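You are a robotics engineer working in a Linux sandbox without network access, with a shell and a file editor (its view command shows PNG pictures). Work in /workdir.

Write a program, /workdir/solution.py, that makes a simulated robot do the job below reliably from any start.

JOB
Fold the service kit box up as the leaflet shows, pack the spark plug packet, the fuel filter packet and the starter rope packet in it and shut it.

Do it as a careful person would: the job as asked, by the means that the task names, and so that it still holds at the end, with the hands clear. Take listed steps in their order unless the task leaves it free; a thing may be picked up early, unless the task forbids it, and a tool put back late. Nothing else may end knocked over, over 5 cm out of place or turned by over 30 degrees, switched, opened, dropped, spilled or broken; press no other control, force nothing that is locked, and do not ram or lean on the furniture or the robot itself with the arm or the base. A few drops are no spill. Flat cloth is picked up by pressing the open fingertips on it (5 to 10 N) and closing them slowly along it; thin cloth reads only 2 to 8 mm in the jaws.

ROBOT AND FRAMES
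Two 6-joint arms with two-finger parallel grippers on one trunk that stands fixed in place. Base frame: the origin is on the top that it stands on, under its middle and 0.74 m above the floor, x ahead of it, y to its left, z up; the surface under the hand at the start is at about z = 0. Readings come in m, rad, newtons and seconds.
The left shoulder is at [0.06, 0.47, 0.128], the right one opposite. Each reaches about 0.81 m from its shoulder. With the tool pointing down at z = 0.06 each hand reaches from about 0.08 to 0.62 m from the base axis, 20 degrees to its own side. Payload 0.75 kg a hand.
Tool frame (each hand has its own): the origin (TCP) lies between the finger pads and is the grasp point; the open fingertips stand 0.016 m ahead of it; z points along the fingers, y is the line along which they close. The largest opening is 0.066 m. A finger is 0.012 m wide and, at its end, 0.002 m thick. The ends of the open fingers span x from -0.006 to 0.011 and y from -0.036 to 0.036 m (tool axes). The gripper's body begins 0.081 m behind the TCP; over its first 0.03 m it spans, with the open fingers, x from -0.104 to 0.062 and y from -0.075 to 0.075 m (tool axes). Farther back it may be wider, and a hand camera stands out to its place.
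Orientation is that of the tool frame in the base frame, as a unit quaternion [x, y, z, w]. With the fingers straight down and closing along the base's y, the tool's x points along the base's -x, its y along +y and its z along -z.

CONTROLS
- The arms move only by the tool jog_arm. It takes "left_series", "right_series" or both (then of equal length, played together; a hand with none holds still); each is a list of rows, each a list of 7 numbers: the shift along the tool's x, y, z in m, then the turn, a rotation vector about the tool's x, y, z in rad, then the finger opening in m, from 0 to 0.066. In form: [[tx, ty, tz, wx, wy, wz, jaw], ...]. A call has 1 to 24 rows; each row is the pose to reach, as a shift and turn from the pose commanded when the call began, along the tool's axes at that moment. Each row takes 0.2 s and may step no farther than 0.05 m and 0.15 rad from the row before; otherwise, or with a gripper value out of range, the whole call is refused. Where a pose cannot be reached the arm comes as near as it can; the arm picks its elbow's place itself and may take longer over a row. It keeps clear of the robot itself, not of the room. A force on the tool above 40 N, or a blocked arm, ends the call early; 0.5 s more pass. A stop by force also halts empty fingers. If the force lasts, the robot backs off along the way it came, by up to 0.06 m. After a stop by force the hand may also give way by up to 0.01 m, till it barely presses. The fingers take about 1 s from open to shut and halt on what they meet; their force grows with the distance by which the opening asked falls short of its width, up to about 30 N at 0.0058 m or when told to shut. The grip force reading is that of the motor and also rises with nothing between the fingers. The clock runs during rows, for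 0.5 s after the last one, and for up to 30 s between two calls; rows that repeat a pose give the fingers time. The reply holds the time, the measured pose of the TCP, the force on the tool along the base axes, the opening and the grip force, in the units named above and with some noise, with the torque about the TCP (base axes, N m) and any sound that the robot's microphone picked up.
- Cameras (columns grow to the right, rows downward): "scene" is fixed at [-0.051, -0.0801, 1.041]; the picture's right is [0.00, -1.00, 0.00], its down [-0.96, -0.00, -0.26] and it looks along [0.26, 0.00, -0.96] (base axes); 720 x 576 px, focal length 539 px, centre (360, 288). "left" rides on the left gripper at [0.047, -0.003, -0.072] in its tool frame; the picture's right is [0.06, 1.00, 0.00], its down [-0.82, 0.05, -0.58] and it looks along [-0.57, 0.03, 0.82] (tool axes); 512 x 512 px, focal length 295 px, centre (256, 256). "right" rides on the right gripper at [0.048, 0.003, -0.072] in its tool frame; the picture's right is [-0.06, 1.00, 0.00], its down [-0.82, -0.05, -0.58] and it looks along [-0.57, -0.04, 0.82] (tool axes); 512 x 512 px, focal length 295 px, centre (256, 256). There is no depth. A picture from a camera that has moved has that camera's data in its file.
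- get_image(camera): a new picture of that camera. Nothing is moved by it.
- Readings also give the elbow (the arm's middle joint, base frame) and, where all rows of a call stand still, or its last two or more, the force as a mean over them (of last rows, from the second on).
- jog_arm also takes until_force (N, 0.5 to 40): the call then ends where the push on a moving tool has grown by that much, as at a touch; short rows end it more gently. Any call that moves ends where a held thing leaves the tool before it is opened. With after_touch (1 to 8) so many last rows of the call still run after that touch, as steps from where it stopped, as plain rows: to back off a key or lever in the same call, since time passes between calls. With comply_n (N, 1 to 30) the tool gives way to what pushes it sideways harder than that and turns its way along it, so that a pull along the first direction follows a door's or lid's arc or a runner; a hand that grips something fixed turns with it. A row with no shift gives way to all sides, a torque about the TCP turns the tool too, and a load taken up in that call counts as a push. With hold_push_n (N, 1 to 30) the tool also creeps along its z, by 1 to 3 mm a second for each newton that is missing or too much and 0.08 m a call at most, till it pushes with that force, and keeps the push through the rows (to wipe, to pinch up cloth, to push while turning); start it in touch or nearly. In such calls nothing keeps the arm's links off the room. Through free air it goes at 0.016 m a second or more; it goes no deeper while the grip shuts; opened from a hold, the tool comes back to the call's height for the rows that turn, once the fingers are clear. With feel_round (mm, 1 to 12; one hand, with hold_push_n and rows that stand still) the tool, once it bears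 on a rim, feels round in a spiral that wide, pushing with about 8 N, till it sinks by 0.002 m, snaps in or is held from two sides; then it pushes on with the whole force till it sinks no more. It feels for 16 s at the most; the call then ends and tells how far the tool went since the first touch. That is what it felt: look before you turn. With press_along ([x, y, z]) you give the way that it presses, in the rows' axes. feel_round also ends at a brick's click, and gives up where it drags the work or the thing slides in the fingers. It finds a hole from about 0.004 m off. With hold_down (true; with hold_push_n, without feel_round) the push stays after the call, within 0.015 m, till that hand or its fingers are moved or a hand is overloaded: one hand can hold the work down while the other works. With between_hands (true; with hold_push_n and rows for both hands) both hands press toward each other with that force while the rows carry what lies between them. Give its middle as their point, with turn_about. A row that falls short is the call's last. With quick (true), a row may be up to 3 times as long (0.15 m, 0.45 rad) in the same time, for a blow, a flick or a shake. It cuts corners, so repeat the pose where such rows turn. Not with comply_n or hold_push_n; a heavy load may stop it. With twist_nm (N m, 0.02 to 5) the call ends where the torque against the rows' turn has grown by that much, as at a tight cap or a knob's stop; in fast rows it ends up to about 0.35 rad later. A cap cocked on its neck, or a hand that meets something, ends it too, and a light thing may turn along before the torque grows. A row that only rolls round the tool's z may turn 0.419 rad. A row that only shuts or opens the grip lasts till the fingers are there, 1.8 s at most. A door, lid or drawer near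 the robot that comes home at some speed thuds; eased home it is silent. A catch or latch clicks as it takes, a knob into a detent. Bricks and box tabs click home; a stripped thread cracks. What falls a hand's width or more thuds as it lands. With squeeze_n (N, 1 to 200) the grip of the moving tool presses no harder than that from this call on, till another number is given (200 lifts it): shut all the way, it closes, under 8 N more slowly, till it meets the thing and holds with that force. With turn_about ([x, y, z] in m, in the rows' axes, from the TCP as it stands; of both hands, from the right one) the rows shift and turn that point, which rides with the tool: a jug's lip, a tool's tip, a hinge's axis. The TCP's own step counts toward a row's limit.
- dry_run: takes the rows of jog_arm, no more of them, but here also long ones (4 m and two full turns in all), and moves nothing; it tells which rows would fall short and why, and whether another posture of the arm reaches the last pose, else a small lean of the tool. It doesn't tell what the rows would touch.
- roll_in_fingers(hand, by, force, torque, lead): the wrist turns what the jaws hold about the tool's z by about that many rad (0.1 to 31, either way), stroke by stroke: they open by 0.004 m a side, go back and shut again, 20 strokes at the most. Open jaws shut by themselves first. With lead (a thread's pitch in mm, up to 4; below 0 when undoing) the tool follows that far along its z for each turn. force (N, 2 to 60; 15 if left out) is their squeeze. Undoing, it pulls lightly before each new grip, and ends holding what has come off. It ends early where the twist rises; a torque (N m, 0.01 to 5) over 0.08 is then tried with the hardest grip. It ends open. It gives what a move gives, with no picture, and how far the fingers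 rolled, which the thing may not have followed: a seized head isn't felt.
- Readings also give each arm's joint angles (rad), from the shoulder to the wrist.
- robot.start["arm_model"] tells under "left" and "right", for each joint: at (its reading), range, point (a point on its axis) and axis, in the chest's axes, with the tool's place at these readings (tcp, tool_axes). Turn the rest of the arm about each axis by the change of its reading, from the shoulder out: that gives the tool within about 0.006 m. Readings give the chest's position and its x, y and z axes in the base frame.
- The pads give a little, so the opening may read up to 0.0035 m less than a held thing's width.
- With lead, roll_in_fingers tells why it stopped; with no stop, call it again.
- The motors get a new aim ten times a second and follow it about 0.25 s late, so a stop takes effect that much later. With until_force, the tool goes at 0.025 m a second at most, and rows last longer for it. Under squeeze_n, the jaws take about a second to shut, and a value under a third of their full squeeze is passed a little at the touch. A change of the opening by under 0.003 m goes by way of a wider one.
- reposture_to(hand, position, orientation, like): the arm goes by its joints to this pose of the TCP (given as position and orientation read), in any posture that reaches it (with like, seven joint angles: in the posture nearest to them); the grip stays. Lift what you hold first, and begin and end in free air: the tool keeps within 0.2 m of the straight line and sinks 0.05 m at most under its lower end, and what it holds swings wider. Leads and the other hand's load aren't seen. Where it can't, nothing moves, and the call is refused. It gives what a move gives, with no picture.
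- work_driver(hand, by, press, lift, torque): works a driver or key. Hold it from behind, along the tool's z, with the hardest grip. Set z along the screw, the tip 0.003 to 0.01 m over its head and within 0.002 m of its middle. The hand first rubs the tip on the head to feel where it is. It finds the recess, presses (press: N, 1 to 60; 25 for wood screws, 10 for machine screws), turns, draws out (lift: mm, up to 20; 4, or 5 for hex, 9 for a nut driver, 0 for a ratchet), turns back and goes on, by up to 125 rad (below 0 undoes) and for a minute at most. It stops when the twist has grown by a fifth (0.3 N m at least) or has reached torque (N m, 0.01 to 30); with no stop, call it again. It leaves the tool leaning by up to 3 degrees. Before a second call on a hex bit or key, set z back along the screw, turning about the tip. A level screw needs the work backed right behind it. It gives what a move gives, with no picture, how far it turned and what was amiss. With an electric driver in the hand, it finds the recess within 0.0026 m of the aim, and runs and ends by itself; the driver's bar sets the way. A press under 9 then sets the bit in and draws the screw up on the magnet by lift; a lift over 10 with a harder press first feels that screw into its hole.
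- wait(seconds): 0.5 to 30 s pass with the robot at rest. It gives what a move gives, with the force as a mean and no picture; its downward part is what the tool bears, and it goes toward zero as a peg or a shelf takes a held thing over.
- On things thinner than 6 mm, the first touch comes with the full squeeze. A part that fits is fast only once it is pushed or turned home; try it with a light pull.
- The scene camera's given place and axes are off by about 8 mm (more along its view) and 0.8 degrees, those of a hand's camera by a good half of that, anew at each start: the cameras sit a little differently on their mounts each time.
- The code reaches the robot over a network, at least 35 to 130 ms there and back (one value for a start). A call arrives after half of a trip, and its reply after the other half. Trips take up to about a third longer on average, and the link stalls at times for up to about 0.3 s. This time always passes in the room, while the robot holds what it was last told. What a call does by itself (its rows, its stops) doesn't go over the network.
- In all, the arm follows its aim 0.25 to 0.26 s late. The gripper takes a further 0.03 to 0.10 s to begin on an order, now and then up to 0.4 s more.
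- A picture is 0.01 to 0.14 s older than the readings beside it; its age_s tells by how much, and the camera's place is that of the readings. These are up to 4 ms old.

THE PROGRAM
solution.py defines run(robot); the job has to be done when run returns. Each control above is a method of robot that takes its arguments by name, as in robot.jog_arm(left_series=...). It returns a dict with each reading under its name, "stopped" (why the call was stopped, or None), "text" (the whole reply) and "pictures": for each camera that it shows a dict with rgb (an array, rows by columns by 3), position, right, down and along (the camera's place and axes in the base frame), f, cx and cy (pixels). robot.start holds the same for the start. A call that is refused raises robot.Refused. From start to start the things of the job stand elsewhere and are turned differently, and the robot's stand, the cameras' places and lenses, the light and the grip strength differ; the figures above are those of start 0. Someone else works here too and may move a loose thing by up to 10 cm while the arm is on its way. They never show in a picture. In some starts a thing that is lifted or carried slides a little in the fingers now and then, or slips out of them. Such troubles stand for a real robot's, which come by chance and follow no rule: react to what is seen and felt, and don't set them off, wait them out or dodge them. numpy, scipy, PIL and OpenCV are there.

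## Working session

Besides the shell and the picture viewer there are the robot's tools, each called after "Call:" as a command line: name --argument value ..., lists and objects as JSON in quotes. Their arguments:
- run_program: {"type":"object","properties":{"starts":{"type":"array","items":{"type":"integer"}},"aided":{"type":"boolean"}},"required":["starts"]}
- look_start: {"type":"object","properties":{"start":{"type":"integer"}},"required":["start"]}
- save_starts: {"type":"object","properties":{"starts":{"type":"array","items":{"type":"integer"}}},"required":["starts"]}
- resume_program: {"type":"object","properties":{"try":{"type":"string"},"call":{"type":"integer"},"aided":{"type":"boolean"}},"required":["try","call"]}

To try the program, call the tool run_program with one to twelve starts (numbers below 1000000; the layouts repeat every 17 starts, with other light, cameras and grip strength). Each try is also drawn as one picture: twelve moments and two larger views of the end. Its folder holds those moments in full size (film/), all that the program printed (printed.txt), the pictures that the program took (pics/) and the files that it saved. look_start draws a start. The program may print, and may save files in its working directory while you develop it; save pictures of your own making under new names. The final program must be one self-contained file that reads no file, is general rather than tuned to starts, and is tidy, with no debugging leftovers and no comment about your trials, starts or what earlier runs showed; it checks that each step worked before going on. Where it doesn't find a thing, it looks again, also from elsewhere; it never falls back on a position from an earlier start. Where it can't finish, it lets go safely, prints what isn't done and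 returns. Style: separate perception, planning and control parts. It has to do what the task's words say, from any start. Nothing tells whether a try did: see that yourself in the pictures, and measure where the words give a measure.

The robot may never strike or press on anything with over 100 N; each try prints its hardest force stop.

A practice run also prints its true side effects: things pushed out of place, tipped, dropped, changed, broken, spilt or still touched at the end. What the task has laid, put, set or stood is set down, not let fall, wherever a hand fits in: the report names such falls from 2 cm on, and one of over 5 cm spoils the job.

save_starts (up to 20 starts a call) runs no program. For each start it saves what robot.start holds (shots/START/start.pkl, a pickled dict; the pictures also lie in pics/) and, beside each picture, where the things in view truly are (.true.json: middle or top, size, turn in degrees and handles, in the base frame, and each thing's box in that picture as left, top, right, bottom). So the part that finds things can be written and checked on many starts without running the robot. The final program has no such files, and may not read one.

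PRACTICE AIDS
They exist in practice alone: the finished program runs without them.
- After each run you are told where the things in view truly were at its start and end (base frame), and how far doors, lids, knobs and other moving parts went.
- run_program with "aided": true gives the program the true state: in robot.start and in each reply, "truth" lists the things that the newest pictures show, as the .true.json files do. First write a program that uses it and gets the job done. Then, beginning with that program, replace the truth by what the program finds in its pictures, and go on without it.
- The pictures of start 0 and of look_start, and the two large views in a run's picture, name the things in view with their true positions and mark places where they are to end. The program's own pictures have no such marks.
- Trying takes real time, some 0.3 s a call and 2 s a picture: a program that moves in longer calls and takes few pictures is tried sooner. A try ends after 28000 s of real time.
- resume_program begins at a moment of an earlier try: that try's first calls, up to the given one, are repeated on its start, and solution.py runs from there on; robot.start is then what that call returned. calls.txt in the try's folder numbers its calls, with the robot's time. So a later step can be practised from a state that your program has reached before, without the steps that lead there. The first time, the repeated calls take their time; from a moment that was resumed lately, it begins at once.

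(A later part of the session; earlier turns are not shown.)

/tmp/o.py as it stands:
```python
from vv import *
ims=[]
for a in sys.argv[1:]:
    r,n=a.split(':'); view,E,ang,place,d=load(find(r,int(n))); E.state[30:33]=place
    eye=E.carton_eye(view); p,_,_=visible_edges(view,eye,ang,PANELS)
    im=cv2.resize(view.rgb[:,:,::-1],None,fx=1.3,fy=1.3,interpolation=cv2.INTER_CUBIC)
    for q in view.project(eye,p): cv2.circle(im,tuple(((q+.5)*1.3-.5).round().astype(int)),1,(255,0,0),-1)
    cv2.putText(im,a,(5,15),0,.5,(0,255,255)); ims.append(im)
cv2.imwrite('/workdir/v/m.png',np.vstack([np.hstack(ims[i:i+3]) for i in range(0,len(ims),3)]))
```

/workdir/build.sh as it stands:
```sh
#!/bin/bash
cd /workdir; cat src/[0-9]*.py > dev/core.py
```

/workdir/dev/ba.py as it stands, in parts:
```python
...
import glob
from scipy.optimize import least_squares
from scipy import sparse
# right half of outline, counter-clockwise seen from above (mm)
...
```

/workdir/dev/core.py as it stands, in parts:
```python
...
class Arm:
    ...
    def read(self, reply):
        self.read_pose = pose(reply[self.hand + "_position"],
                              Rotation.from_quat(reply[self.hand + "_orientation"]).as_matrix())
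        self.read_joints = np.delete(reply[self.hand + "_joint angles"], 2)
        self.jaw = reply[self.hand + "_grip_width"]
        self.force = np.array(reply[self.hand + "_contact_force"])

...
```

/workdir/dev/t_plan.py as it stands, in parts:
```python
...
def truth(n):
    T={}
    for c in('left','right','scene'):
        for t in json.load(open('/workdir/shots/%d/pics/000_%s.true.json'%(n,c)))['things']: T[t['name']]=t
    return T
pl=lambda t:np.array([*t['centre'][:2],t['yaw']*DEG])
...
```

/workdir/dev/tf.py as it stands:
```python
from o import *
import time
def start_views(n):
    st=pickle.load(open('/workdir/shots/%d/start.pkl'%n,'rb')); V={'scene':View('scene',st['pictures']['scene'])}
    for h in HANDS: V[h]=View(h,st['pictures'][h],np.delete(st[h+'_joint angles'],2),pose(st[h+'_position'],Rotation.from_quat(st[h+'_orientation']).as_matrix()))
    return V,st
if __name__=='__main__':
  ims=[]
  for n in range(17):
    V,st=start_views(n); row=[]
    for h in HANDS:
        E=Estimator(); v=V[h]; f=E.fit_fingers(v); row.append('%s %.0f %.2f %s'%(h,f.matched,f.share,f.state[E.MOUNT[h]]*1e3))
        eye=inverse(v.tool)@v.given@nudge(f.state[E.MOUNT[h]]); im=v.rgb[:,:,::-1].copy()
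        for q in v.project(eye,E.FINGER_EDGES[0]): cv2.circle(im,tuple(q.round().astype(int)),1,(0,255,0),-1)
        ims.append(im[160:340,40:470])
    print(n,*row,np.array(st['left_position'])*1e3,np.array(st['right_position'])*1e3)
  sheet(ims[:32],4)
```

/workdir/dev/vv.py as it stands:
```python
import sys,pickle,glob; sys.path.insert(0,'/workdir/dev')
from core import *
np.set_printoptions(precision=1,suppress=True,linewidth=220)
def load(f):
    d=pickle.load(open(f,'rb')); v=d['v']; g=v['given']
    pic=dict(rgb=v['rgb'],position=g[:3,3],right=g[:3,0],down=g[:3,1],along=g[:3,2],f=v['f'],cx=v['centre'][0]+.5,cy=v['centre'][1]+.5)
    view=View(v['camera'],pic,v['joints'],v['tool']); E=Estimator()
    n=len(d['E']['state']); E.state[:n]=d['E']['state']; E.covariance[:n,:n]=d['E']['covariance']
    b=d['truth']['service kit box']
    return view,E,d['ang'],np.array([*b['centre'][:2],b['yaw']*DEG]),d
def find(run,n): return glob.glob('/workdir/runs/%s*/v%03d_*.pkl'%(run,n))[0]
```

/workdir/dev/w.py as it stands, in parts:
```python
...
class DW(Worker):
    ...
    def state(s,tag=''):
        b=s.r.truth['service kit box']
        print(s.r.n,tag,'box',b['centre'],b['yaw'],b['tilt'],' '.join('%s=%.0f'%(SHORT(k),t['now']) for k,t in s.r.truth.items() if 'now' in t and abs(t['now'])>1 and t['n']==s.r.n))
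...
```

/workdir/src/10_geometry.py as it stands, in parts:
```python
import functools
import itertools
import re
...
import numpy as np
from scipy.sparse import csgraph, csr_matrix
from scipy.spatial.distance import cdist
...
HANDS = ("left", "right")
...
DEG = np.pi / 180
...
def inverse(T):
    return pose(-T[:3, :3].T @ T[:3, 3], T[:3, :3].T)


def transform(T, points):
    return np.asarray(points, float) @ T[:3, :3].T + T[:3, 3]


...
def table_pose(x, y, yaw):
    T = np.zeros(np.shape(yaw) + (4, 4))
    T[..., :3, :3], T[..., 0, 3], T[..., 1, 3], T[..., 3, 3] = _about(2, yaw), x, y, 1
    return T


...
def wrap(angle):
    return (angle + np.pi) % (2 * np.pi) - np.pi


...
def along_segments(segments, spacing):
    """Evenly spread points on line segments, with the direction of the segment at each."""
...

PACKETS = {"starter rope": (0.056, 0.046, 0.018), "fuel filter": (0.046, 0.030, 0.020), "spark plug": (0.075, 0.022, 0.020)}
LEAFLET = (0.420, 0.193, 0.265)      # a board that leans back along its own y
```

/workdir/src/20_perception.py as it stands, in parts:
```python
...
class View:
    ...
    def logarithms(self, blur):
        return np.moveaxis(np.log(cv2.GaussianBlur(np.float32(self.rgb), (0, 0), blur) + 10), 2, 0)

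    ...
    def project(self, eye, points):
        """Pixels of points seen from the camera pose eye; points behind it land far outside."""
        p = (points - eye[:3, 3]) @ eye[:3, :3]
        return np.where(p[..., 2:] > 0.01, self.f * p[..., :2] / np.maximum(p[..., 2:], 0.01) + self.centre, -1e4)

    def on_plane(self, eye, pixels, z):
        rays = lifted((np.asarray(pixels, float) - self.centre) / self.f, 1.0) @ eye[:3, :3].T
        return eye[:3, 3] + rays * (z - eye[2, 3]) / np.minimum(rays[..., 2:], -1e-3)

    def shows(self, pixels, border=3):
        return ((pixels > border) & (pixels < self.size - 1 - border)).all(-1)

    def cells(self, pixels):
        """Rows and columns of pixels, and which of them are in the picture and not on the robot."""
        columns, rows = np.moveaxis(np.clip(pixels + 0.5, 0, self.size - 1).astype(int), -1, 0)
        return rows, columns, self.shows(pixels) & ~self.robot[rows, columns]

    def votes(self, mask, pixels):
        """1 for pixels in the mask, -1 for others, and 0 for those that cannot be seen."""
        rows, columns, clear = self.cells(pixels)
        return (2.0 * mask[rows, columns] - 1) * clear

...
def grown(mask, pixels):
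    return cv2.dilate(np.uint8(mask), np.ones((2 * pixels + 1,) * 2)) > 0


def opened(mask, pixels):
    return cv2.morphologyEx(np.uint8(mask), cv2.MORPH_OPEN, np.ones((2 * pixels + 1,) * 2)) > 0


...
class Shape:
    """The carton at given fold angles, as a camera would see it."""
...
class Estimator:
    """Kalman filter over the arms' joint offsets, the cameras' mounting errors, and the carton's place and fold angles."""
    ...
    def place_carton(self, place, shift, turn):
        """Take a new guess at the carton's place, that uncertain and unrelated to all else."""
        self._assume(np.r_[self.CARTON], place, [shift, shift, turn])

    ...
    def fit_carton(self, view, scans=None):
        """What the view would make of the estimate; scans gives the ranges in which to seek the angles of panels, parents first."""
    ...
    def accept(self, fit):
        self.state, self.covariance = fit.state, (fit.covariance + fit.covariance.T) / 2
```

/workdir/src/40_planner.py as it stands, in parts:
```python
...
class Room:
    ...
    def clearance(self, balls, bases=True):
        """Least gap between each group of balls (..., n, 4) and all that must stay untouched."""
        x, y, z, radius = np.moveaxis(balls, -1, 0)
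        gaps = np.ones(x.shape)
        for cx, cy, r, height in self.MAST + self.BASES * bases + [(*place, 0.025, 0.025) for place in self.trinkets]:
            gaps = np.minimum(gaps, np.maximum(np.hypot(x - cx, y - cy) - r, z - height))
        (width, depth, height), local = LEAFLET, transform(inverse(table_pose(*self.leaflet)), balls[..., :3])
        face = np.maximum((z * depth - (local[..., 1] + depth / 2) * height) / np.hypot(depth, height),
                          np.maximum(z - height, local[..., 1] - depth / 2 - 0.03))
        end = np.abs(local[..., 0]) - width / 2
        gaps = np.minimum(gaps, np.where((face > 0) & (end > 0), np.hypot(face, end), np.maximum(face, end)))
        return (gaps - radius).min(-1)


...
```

View /workdir/v/m.png

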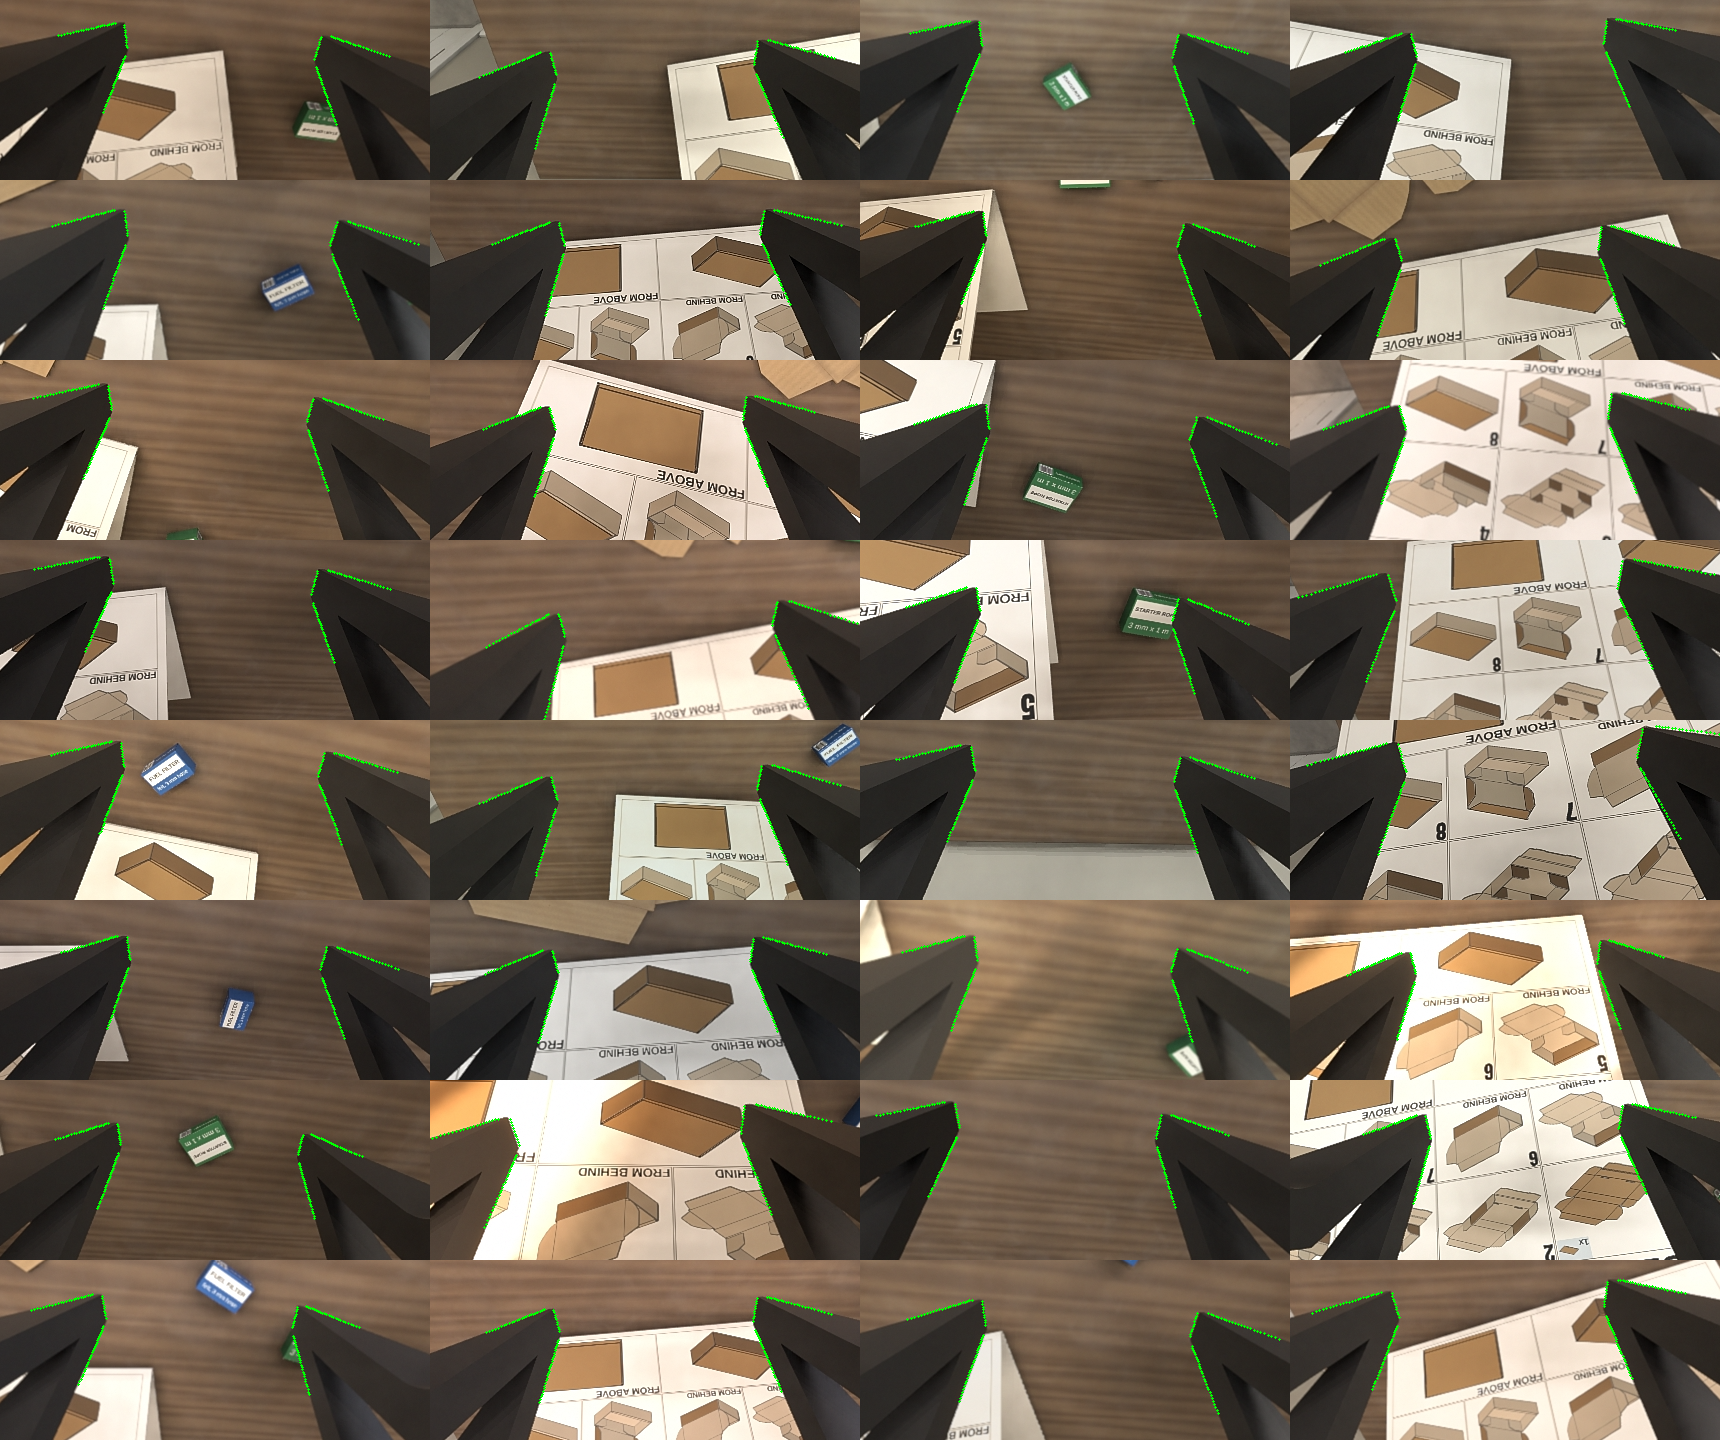

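```bash
cd /workdir; cat > src/25_things.py <<'E'
# ======================================================================================
# Perception: where things are on the table
# ======================================================================================


def place_scores(places, view, eye, mask, probes, signs):
    """For each place (x, y, yaw) of a thing, how well the mask holds its probes of sign 1 and shuns those of sign -1."""
    parts = np.array_split(table_pose(*places.T), 1 + len(places) * len(probes) // 200000)
    return np.concatenate([view.votes(mask, view.project(eye, probes @ np.swapaxes(T[:, :3, :3], 1, 2) + T[:, None, :3, 3])) @ signs
                           for T in parts])


def likely_places(score, low, high, count):
    """The few best places between low and high that differ clearly, each found on a grid and then narrowed down."""
    spacing, draw, found = np.array([0.02, 0.02, 9 * DEG]), np.random.default_rng(0), []
    grid = np.stack(np.meshgrid(*map(np.arange, low, high, spacing)), -1).reshape(-1, 3)
    scores = score(grid)
    for _ in range(count):
        best = grid[scores.argmax()]
        scores[(np.hypot(*(grid - best)[:, :2].T) < 0.05) & (np.abs(wrap(grid[:, 2] - best[2])) < 25 * DEG)] = -np.inf
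        for spread in (0.7, 0.4, 0.2):
            tries = best + spread * spacing * draw.standard_normal((200, 3))
            best = tries[np.argsort(-score(tries))[:8]].mean(0)
        found.append(best)
    return found


def seek_carton(estimator, view, low, high):
    """The best fit of the carton, folded as believed, anywhere between the places low and high."""
    eye, fits = estimator.eye(view), []
    probes, signs = (column[::3] for column in Shape(estimator.angles).probes(inverse(estimator.carton) @ eye))
    for place in likely_places(lambda places: place_scores(places, view, eye, view.card, probes, signs), low, high, 4):
        trial = copy.deepcopy(estimator)
        trial.place_carton(place, 0.012, 4 * DEG)
        fits.append(trial.fit_carton(view))
    return max(fits, key=lambda fit: fit.matched * fit.share)


def find_leaflet(estimator, views):
    """The leaflet's place, or None: a bright board that leans away from the robot."""
    width, depth, height = LEAFLET
    slope, probes, signs = np.hypot(depth, height), [], []
    for beyond in (-0.04, -0.015, -0.005, 0.005, 0.015, 0.04):
        corners = np.array([(-1, -1), (1, -1), (1, 1), (-1, 1)]) * (np.array([width, slope]) / 2 + beyond)
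        u, v = along_segments(zip(corners, np.roll(corners, -1, 0)), 0.03)[0].T
        probes.append(np.column_stack([u, v * depth / slope, np.maximum(height * (v / slope + 0.5), 0)]))
        signs.append(np.full(len(u), -np.sign(beyond)))
    probes, signs, masks = np.vstack(probes), np.concatenate(signs), []
    for view in views:
        light = view.rgb.min(2)
        masks.append(~opened(light < max(0.7 * np.percentile(light, 99), 125), 3))

    def score(places):
        return sum(place_scores(places, view, estimator.eye(view), mask, probes, signs) for view, mask in zip(views, masks))

    place = max(likely_places(score, (0.3, -0.6, -126 * DEG), (0.7, 0.4, -50 * DEG), 2), key=lambda place: score(place[None]))
    return place if score(place[None])[0] > 40 else None


def colour_masks(view):
    r, g, b = view.logarithms(0.7)
    return {"spark plug": (r - g > 0.6) & (g - b < 0.3), "starter rope": (g - r > 0.16) & (g - b > 0.05),
            "fuel filter": (b - r > 0.3) & (b - g > 0.15), "yellow": (g - b > 0.85) & (r - g < 0.45)}


def blobs(mask, joined=0):
    """The pixels of each patch of the mask; patches so few pixels apart count as one."""
    count, labels = cv2.connectedComponents(np.uint8(grown(mask, joined)))
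    pixels = np.argwhere(mask)
    owners = labels[tuple(pixels.T)]
    return [pixels[owners == k][:, ::-1] for k in np.flatnonzero(np.bincount(owners, minlength=count) >= 12)]


def on_table(point):
    return -0.15 < point[0] < 0.85 and -0.7 < point[1] < 0.8


def fit_cuboid(view, eye, pixels, size):
    """The place at which a cuboid on the table has the outline of these pixels, and by how much (m) that misses."""
    bearings = np.arange(16) * np.pi / 8
    directions = np.array([np.cos(bearings), np.sin(bearings)])
    outline, middle = (pixels @ directions).max(0) + 0.5, view.on_plane(eye, pixels.mean(0), size[2] / 2)
    corners, scale = cuboid_corners(size), np.linalg.norm(middle - eye[:3, 3]) / view.f

    def misses(place):
        return ((view.project(eye, transform(table_pose(*place), corners)) @ directions).max(0) - outline) * scale

    fit = min((least_squares(misses, [*middle[:2], yaw], x_scale=[0.01, 0.01, 0.3], max_nfev=15) for yaw in np.arange(4) * np.pi / 4),
              key=lambda fit: fit.cost)
    return fit.x, np.sqrt(np.mean(fit.fun ** 2)) - 0.6 * scale


def find_packets(view, eye):
    """The packets that the picture shows whole."""
    found, masks = {}, colour_masks(view)
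    for name, (length, width, height) in PACKETS.items():
        patches = [pixels for pixels in blobs(masks[name]) if on_table(view.on_plane(eye, pixels.mean(0), height))]
        middles = [view.on_plane(eye, pixels.mean(0), height) for pixels in patches]
        least = 0.0022
        # the white band cuts a packet's colour in two
        for seed in sorted(range(len(patches)), key=lambda k: -len(patches[k]))[:3]:
            pixels = np.vstack([part for part, middle in zip(patches, middles) if np.linalg.norm(middle - middles[seed]) < 0.042])
            for size, doubt in (((length, width, height), 0), ((length, height, width), 0.0012)):
                place, miss = fit_cuboid(view, eye, pixels, size)
                if miss + doubt < least and view.shows(pixels, 1).all():
                    found[name], least = Packet(place, size), miss + doubt
    return found


def find_trinkets(view, eye):
    """Where small bright things stand on the table."""
    masks, places = colour_masks(view), []
    for pixels in blobs(masks["spark plug"] | masks["yellow"], 2):
        points = view.on_plane(eye, pixels, 0.008)
        if on_table(points.mean(0)) and 0.002 < np.linalg.norm(points.std(0)) < 0.012 and view.shows(pixels, 1).all():
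            places.append(points.mean(0)[:2])
    return places


E
python - <<'E'
s=open('/workdir/src/10_geometry.py').read()
s=s.replace("import functools\n","import copy\nimport functools\n").replace("from scipy.sparse","from scipy.optimize import least_squares\nfrom scipy.sparse")
s=s.rstrip('\n')+'''

Packet = namedtuple("Packet", "place size")      # the size as it lies, height last


def cuboid_corners(size):
    return np.array(list(itertools.product((-0.5, 0.5), (-0.5, 0.5), (0, 1)))) * size


'''
open('/workdir/src/10_geometry.py','w').write(s)
s=open('/workdir/src/20_perception.py').read().rstrip('\n')+'\n\n\n'
open('/workdir/src/20_perception.py','w').write(s)
E
./build.sh; cat > dev/tt.py <<'E'
from tf import *
from t_plan import truth,pl
np.set_printoptions(precision=0,suppress=True,linewidth=220)
def d3(a,b,sym=2*np.pi): d=np.array(a)-b; d[2]=(d[2]+sym/2)%sym-sym/2; return d*[1e3,1e3,1/DEG]
for n in map(int,sys.argv[1:]) if sys.argv[1:] else range(17):
    V,st=start_views(n); T=truth(n); E=Estimator(); v=V['scene']
    t=time.time(); f=seek_carton(E,v,(0,-.4,-np.pi),(.44,.24,np.pi)); t1=time.time()-t
    s='%d carton %.0f %.2f %s %.1fs'%(n,f.matched,f.share,d3(f.state[30:33],pl(T['service kit box'])),t1)
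    t=time.time(); L=find_leaflet(E,[v]); s+=' leaf %s %.1fs'%(L if L is None else d3(L,pl(T['box leaflet'])),time.time()-t)
    t=time.time(); P=find_packets(v,E.eye(v)); s+=' '+' '.join('%s%s%s'%(k[:4],d3(p.place,pl(T[k+' packet']),np.pi),'' if p.size==PACKETS[k] else 'SIDE') for k,p in P.items())+' %.1fs'%(time.time()-t)
    print(s); print('      tips',[p*1e3 for p in find_trinkets(v,E.eye(v))],'true',[np.array(t['centre'][:2])*1e3 for k,t in T.items() if 'spray' in k], *[(h,k[:4],d3(p.place,pl(T[k+' packet']),np.pi),p.size==PACKETS[k]) for h in HANDS for k,p in find_packets(V[h],E.eye(V[h])).items()])
E
cd dev; python tt.py 2>&1 | sed 's/array//g'
```

```text
0 carton 277 0.99 [-2.  3.  0.] 1.8s leaf [-40.   0.  -1.] 0.4s  0.1s
      tips [([170., 384.]), ([130., 304.])] true [] ('left', 'fuel', ([-8.,  3., -0.]), False)
1 carton 331 0.96 [ 6.  1. -0.] 3.2s leaf [-10.  11.   1.] 0.4s  0.1s
      tips [([-112., -179.])] true [([220., 430.])] ('left', 'star', ([-11.,  -9.,   3.]), True)
2 carton 207 0.99 [-3.  6. -0.] 1.6s leaf [-45.   2.  -2.] 0.3s  0.1s
      tips [([179., 354.])] true [([180., 350.])] ('left', 'fuel', ([24., 17.,  6.]), True) ('left', 'spar', ([17., 11.,  4.]), True)
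3 carton 210 0.99 [ -3. -10.  -0.] 1.8s leaf [-54.  -6.  -3.] 0.3s fuel[ -8. -10.  -2.] 0.1s
      tips [([170., 337.])] true [] ('left', 'star', ([ 0., 33.,  2.]), True) ('left', 'spar', ([-2., 32.,  3.]), True)
4 carton 249 0.98 [-13. -14.  -1.] 1.9s leaf [-44.  -9.   1.] 0.3s  0.2s
      tips [([211., 408.]), ([170., 330.])] true [] ('left', 'star', ([-2., 16., -2.]), True)
5 carton 190 0.97 [12. -5.  1.] 1.9s leaf [ -25. -296.   28.] 0.3s fuel[10. -4. 25.] spar[ 8. -0.  3.] 0.2s
      tips [([171.,  75.]), ([145.,  72.])] true [] ('left', 'star', ([ 2., -6., -2.]), True)
6 carton 380 1.00 [ 2.  6. -0.] 2.1s leaf [-26.   3.   1.] 0.4s star[-1.  7.  2.] fuel[-3.  7. -1.] 0.1s
      tips [([216., 436.]), ([176., 356.])] true [] ('left', 'star', ([-15.,  -4.,   2.]), True) ('left', 'spar', ([-18.,  -4.,   1.]), True)
7 carton 253 0.99 [10. -2.  0.] 1.8s leaf [-21. -10.   3.] 0.3s  0.2s
      tips [([230., 424.]), ([190., 345.])] true [([180., 350.])]
8 carton 394 1.00 [14.  5. -1.] 1.8s leaf [-19.  14. -10.] 0.3s star[12. -0.  0.] 0.1s
      tips [([231., 375.]), ([191., 296.])] true [] ('left', 'star', ([ 5., 28., -4.]), True) ('left', 'fuel', ([-11.,  20.,  -3.]), True)
9 carton 311 1.00 [10. -5. -1.] 1.9s leaf [-16. -10.  -0.] 0.4s spar[16. -7. -6.] 0.1s
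      tips [([138., 436.])] true [([120., 430.])]
10 carton 339 1.00 [ 1.  4. -1.] 1.8s leaf [-48.  -6.   0.] 0.3s star[ 2. -8.  1.] 0.1s
      tips [([222., 416.]), ([182., 338.])] true [] ('left', 'fuel', ([-17.,  19.,  -3.]), True)
11 carton 247 0.94 [ 19. -21.   0.] 1.6s leaf [ 24. -65.  -1.] 0.3s spar[ 15. -26.   5.] 0.1s
      tips [([187., 328.]), ([227., 409.])] true [([180., 350.])]
12 carton 449 0.99 [-0. -5. -1.] 1.6s leaf [-16.   0.   0.] 0.3s star[-14.  -6.   2.] 0.1s
      tips [([172., 290.])] true [([180., 300.])] ('left', 'star', ([ -4., -26.,  -0.]), True) ('left', 'spar', ([  0., -20.,  -2.]), True)
13 carton 250 0.96 [9. 6. 1.] 1.5s leaf [-38.  26.   0.] 0.3s star[ 3. 12. -1.] fuel[ 4.  3. -0.] spar[ 4.  8. -1.] 0.1s
      tips [([180., 208.])] true [([220., 280.]), ([180., 200.])]
14 carton 360 0.99 [9. 5. 1.] 2.1s leaf [10.  8.  0.] 0.4s star[8. 9. 1.] fuel[10.  7.  3.] 0.2s
      tips [([225., 386.]), ([185., 306.]), ([172.,  59.])] true [([180., 300.])] ('left', 'fuel', ([  4., -12.,   1.]), True)
15 carton 249 0.99 [1. 5. 1.] 2.1s leaf [-37.  -1.   2.] 0.3s star[-4. 14.  2.] 0.1s
      tips [([209., 433.]), ([170., 353.])] true [] ('left', 'star', ([29., 10.,  1.]), True) ('left', 'fuel', ([7., 3., 1.]), True)
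16 carton 271 0.99 [3. 2. 0.] 1.9s leaf [-0. 10.  1.] 0.3s  0.1s
      tips [([220., 414.])] true [] ('left', 'star', ([-18., -12.,   5.]), True) ('left', 'fuel', ([-5., -7., -1.]), True)
```

```bash
cd /workdir; cat > dev/tt2.py <<'E'
from tf import *
from t_plan import truth,pl
ims=[];crops=[]
for n in (1,3,4,9,11,12):
    V,st=start_views(n); T=truth(n); E=Estimator(); v=V['scene']
    E.place_carton(pl(T['service kit box']),.0005,.003); E.accept(E.fit_carton(v)); eye=E.eye(v)
    im=v.rgb[:,:,::-1].copy(); L=table_pose(*pl(T['box leaflet']))
    P=v.project(eye,transform(L,cuboid_corners(LEAFLET)))
    for a,b in itertools.combinations(range(8),2):
        if bin(a^b).count('1')==1: cv2.line(im,tuple(P[a].astype(int)),tuple(P[b].astype(int)),(0,255,0))
    c=P.mean(0).astype(int); ims.append(cv2.resize(np.pad(im,[(200,200),(200,200),(0,0)])[c[1]+40:c[1]+360,c[0]+20:c[0]+380],None,fx=1.5,fy=1.5))
for n in (0,1,2,4,7,9,10,12):
    V,st=start_views(n); T=truth(n); E=Estimator(); v=V['scene']; M=colour_masks(v)
    for k in PACKETS:
        t=T[k+' packet']; c=v.project(v.given,np.array(t['centre'])).astype(int)
        if not v.shows(c,25): continue
        sl=np.s_[c[1]-25:c[1]+25,c[0]-25:c[0]+25]; a=v.rgb[sl][:,:,::-1]; b=a.copy(); b[M[k][sl]]=255,0,255
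        crops.append(cv2.resize(np.hstack([a,b]),None,fx=2.7,fy=2.7,interpolation=0))
crops+=[0*crops[0]]*(-len(crops)%6); C=np.vstack([np.hstack(crops[i:i+6]) for i in range(0,len(crops),6)])
cv2.imwrite('/workdir/v/m.png',np.vstack([np.hstack(ims[:3]),np.hstack(ims[3:]),C]))
E
cd dev; python tt2.py
```

```text
Traceback (most recent call last):
  File "/workdir/dev/tt2.py", line 15, in <module>
    t=T[k+' packet']; c=v.project(v.given,np.array(t['centre'])).astype(int)
      ~^^^^^^^^^^^^^
KeyError: 'fuel filter packet'
```

View /workdir/v/m.png

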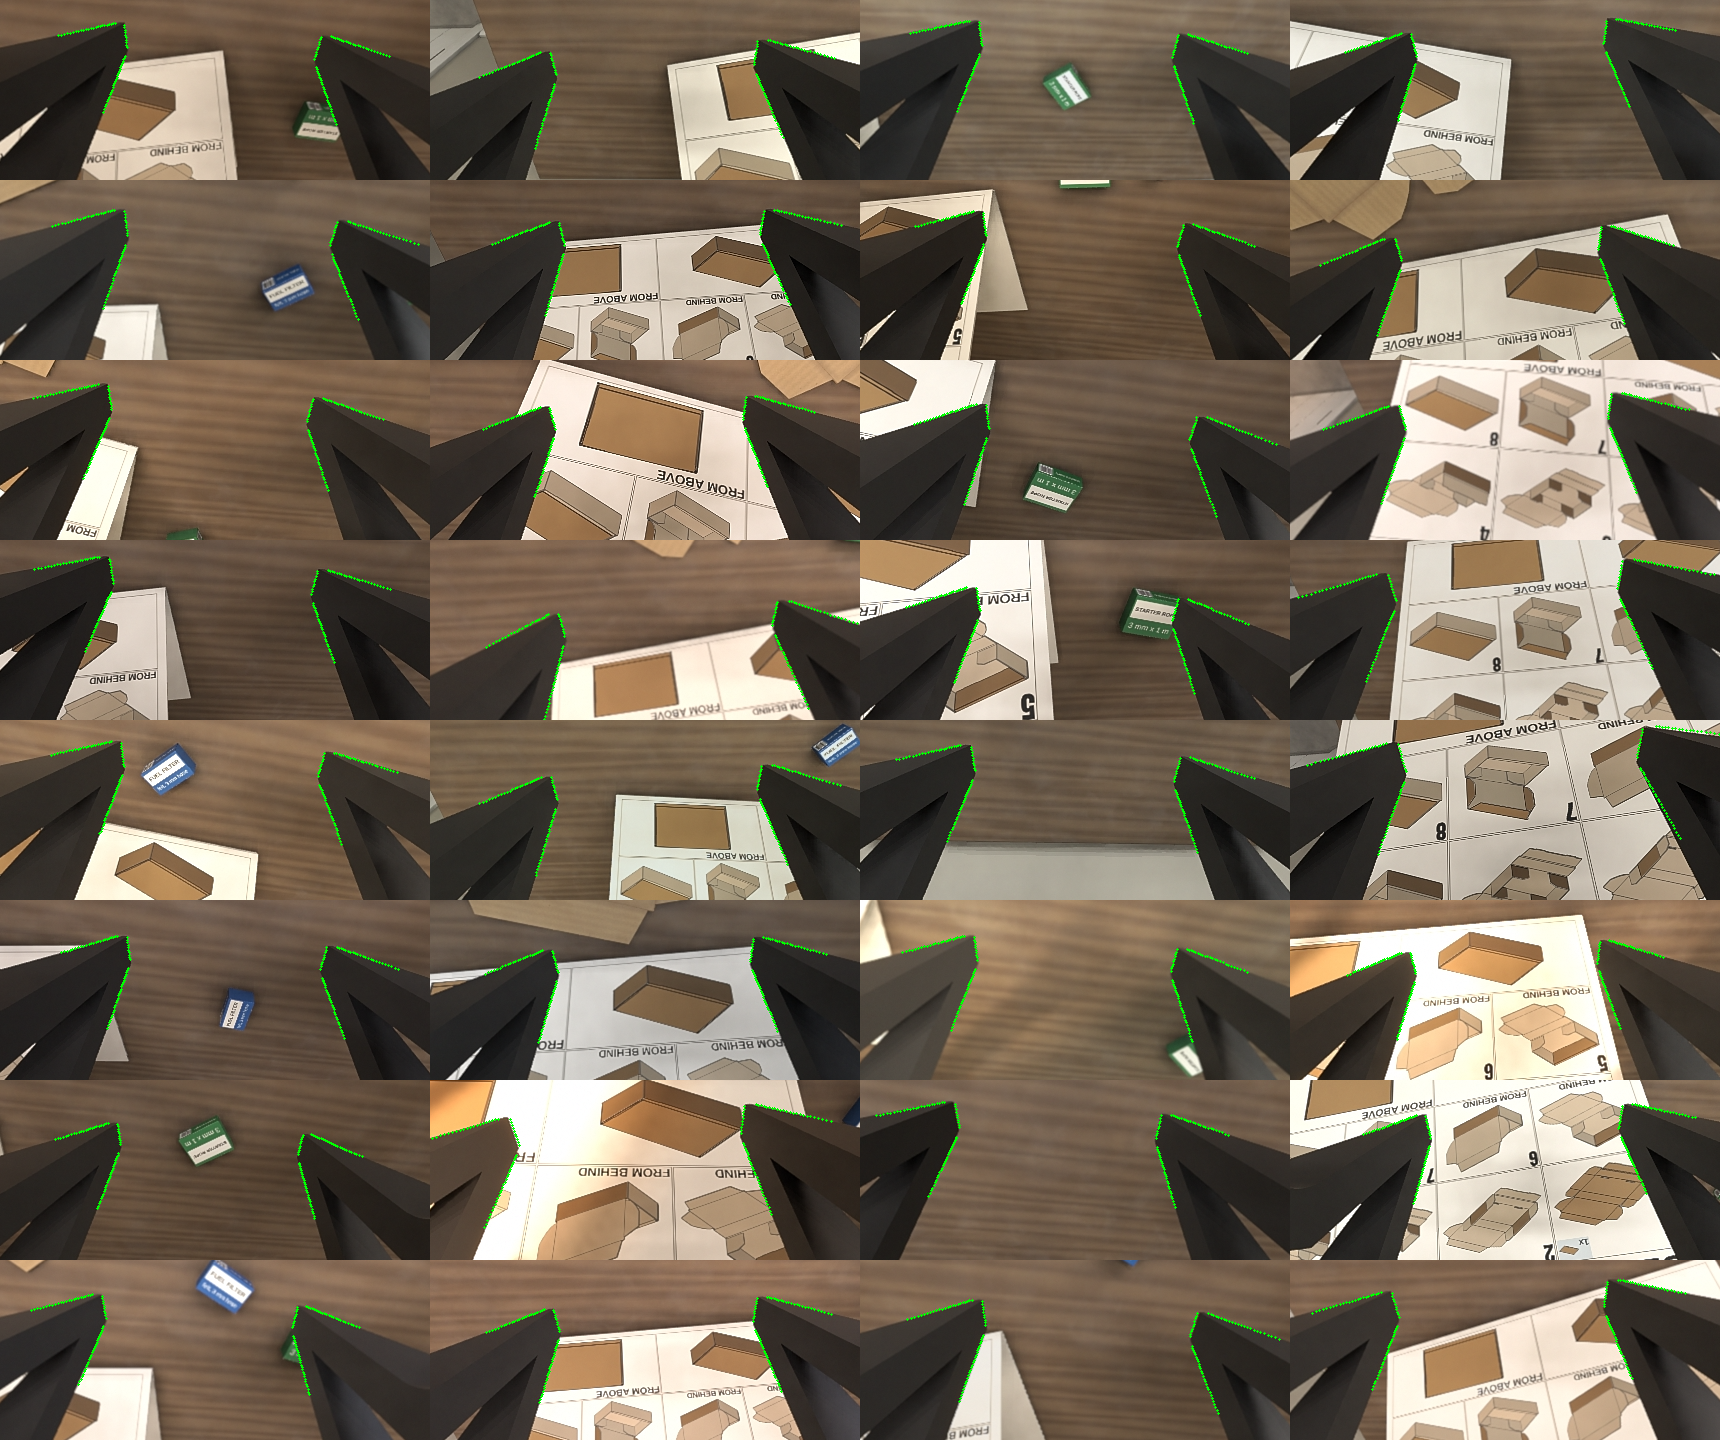

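```bash
cd /workdir/dev; sed -i "s/        t=T\[k+' packet'\]; c=/        if k+' packet' not in T: continue\n        t=T[k+' packet']; c=/" tt2.py; python tt2.py && echo ok
```

```text
ok
```

View /workdir/v/m.png

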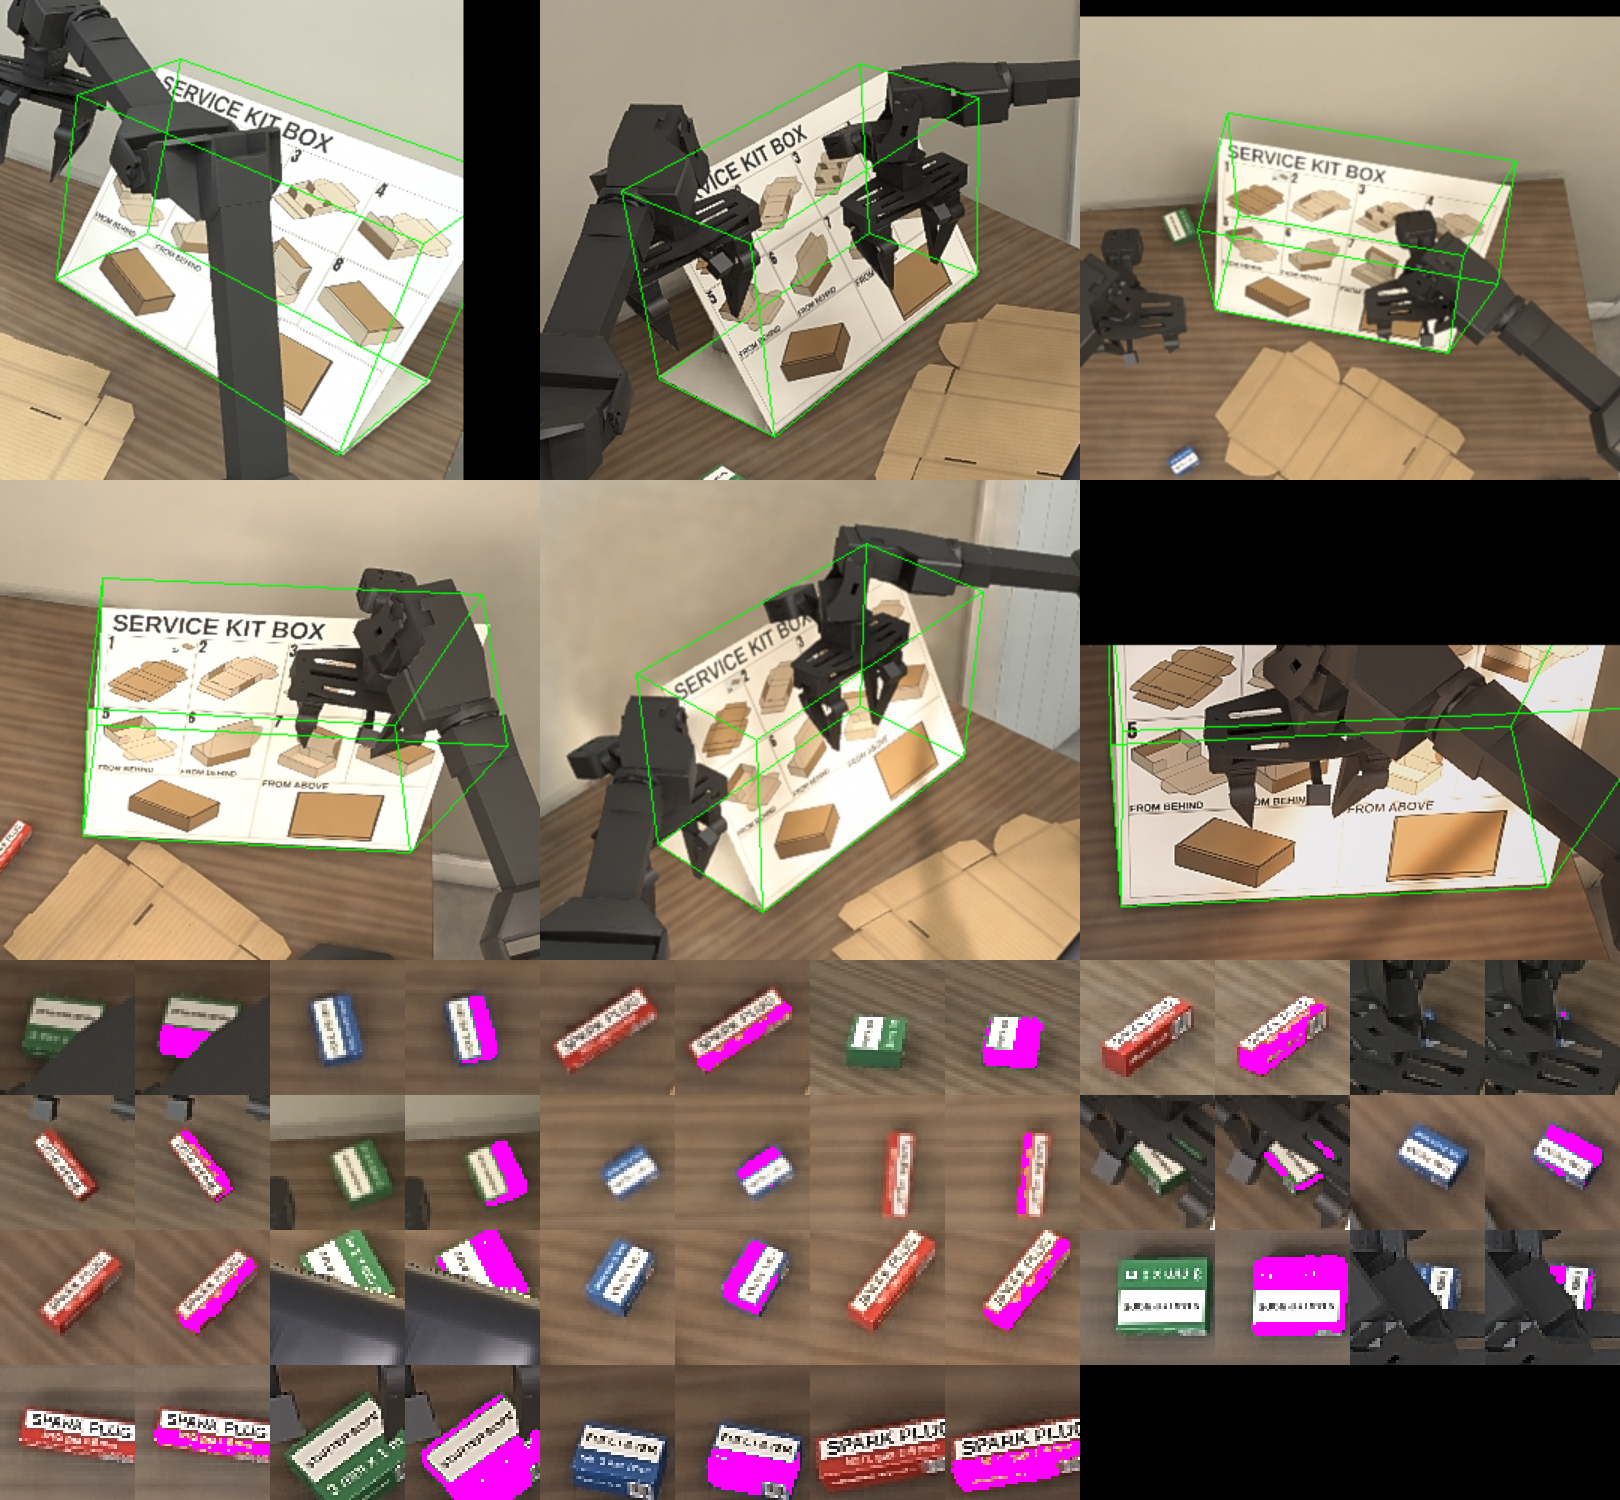

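```bash
cd /workdir; python - <<'E'
s=open('src/10_geometry.py').read()
s=s.replace("LEAFLET = (0.420, 0.193, 0.265)      # a board that leans back along its own y","LEAFLET, LEAFLET_LEAN = (0.420, 0.193, 0.265), 0.153      # a board on a foot; its top leans so far back along its own y")
open('src/10_geometry.py','w').write(s)
s=open('src/25_things.py').read()
s=s.replace("np.hypot(depth, height), [], []","np.hypot(LEAFLET_LEAN, height), [], []")
s=s.replace("[u, v * depth / slope, np.max","[u, LEAFLET_LEAN * (v / slope + 0.5) - depth / 2, np.max")
old=s[s.index("def find_packets"):s.index("def find_trinkets")]
new='''def with_white_band(view, colour, seed, reach):
    """The pixels of the patch of this colour, and of white, that hangs together with the seed pixels."""
    low = np.maximum(seed.min(0) - reach, 0)
    window = tuple(slice(a, b + reach + 1) for a, b in zip(low[::-1], seed.max(0)[::-1]))
    r, _, b = view.logarithms(0.7)[(slice(None), *window)]
    ground = ~colour[window] & ~view.robot[window]
    white = ground.any() and (r - b < np.percentile((r - b)[ground], 70) - 0.15) & (b > np.percentile(b[ground], 30) + 0.2)
    mask = colour[window] | white
    labels = cv2.connectedComponents(np.uint8(grown(mask, 1)))[1]
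    return np.argwhere(mask & (labels == labels[tuple((seed[0] - low)[::-1])]))[:, ::-1] + low


def find_packets(view, eye):
    """The packets that the picture shows whole."""
    found, masks = {}, colour_masks(view)
    for name, (length, width, height) in PACKETS.items():
        least, seeds = 0.002, [seed for seed in blobs(masks[name]) if on_table(view.on_plane(eye, seed.mean(0), height))]
        for seed in sorted(seeds, key=len)[-3:]:
            distance = np.linalg.norm(view.on_plane(eye, seed.mean(0), height) - eye[:3, 3])
            pixels = with_white_band(view, masks[name], seed, int(0.035 * view.f / distance))
            for size, doubt in (((length, width, height), 0), ((length, height, width), 0.001)):
                place, miss = fit_cuboid(view, eye, pixels, size)
                if miss + doubt < least and view.shows(pixels, 1).all():
                    found[name], least = Packet(place, size), miss + doubt
    return found


'''
s=s.replace(old,new)
open('src/25_things.py','w').write(s)
s=open('src/40_planner.py').read()
s=s.replace("face = np.maximum((z * depth - (local[..., 1] + depth / 2) * height) / np.hypot(depth, height),\n                          np.maximum(z - height, local[..., 1] - depth / 2 - 0.03))","face = np.maximum((z * LEAFLET_LEAN - (local[..., 1] + depth / 2) * height) / np.hypot(LEAFLET_LEAN, height),\n                          np.maximum(z - height, local[..., 1] - depth / 2))")
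open('src/40_planner.py','w').write(s)
E
./build.sh; cd dev; python tt.py 2>&1 | sed 's/array//g; s/carton.*leaf/leaf/' | grep -v "^      tips" ; cat > tp.py <<'E'
from o import *
import random
np.set_printoptions(precision=0,suppress=True,linewidth=220)
F=sorted(glob.glob('/workdir/runs/*/v*.pkl')); random.seed(1); random.shuffle(F); n=0
for f in F[:150]:
    v,E,ang,place,d=load(f); P=find_packets(v,E.eye(v)); T=d['truth']
    for k in PACKETS:
        t=T.get(k+' packet'); 
        if t is None: continue
        px=v.project(E.eye(v),transform(table_pose(*t['centre'][:2],t['yaw']*DEG),cuboid_corners(PACKETS[k])))
        vis=v.cells(px)[2].all()
        if k in P:
            e=P[k].place-[*t['centre'][:2],t['yaw']*DEG]; e[2]=(e[2]+np.pi/2)%np.pi-np.pi/2; print(k[:4],e*[1e3,1e3,1/DEG],'' if P[k].size==PACKETS[k] else 'SIDE','' if vis else 'occl',end='; ')
        elif vis: print('MISS',k[:4],f[14:],end='; ')
E
python tp.py
```

```text
0 leaf [ 0.  1. -1.] 0.3s fuel[1. 2. 1.] spar[-1.  3.  0.] 0.2s
1 leaf [-13.   2.   1.] 0.3s star[-15.  -7.   0.] spar[-6. -2.  4.] 0.2s
2 leaf [-6.  5. -1.] 0.3s spar[-1.  3. -0.] 0.1s
3 leaf [-13.  -8.  -1.] 0.2s star[-11. -12.  -1.] fuel[ -7. -11.   0.] spar[-10. -12.   0.] 0.1s
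4 leaf [ -8. -15.  -0.] 0.3s fuel[-10. -16.  16.] spar[ -8. -15.   1.] 0.2s
5 leaf [  10. -271.   29.] 0.3s fuel[10. -7.  1.] spar[ 9. -2. -1.] 0.1s
6 leaf [-18.   4.  -1.] 0.3s star[-1.  7.  9.] fuel[-4.  8. -2.] spar[-3.  7.  1.] 0.1s
7 leaf [13. -1. -0.] 0.5s fuel[11.  0. -1.] spar[11. -2.  0.] 0.5s
8 leaf [ 8. 15. -2.] 0.2s star[12. -0. -0.] fuel[10.  0. -1.] spar[12.  1.  2.] 0.1s
9 leaf [18. -6. -1.] 0.3s fuel[21. -2. -2.] spar[18. -6. -1.] 0.1s
10 leaf [-11.  -4.  -1.] 0.3s star[ 2. -8.  1.] 0.2s
11 leaf [ 21. -47.  -2.] 0.3s star[ 18. -23.   1.] fuel[ 12. -30.  -0.] spar[ 14. -28.   0.] 0.1s
12 leaf [-16.   3.   0.] 0.3s fuel[-15.  -3.  -2.] spar[-12.  -6.   0.] 0.2s
13 leaf [ 3. 14. -1.] 0.4s star[ 3. 12. -1.] fuel[ 5.  2. -1.] spar[ 4.  8. -1.] 0.2s
14 leaf [11.  8. -0.] 0.3s fuel[10.  8.  1.] 0.2s
15 leaf [-1. 13.  1.] 0.2s star[-4. 14.  2.] fuel[-3. 10. -8.] spar[-6.  2.  0.] 0.1s
16 leaf [ 1. -1.  0.] 0.2s fuel[ 0. -1. -4.] spar[ 1. -3.  2.] 0.1s
MISS spar 045_start4/v225_right.pkl; MISS spar 060_start4/v405_right.pkl; fuel [ 1.  0. -2.]  ; fuel [ 1. -1. -2.]  occl; fuel [  4.   3. -39.]  occl; MISS fuel 059_start4/v484_right.pkl; MISS star 016_start4/v061_scene.pkl; spar [ 2. -1.  1.]  ; MISS star 023_start4/v034_scene.pkl; fuel [ 3. -0. 15.]  ; spar [3. 0. 1.]  ; MISS star 006_start4/v020_left.pkl; MISS spar 041_start4/v256_right.pkl; fuel [ 0.  3. -1.]  ; MISS star 021_start4/v078_scene.pkl; spar [ 2. -1.  1.]  ; MISS spar 042_start4/v264_right.pkl; MISS star 048_start4/v308_right.pkl; fuel [ 1. -1. -2.]  ; MISS fuel 056_start4/v473_right.pkl; fuel [ 1.  1. -0.]  ; fuel [5. 7. 2.]  ; spar [ 3.  6. -2.]  ; MISS star 048_start4/v301_right.pkl; fuel [ 1. -2. -1.]  ; MISS fuel 058_start4/v469_right.pkl; spar [118. 276.  79.]  occl; MISS star 006_start4/v001_scene.pkl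; fuel [-3. -1. 16.]  ; spar [-2. -1.  1.]  ; spar [ 1.  5. -1.]  ; MISS star 052_start4/v370_right.pkl; fuel [ 4. -2. -0.]  ; MISS fuel 058_start4/v482_right.pkl; star [-1. -9. -2.]  occl; fuel [6. 7. 5.]  ; spar [2. 6. 1.]  ; fuel [-0.  6.  0.]  ; fuel [5. 6. 4.]  ; spar [ 2.  2. -1.]  ; MISS fuel 056_start4/v469_right.pkl; MISS spar 062_start4/v462_right.pkl; MISS fuel 056_start4/v483_right.pkl; fuel [5. 8. 1.]  ; MISS spar 031_start4/v057_right.pkl; MISS star 020_start4/v098_scene.pkl; spar [ 4. -1.  1.]  ; fuel [ -3.   7. -34.]  occl; MISS spar 035_start4/v107_right.pkl; spar [ 2. -2. -0.]  ; MISS star 026_start4/v121_right.pkl; fuel [  4.  -1. -10.]  occl; MISS star 050_start4/v358_left.pkl; MISS fuel 058_start4/v474_right.pkl; MISS fuel 059_start4/v476_right.pkl; MISS spar 028_start4/v097_left.pkl; 
```

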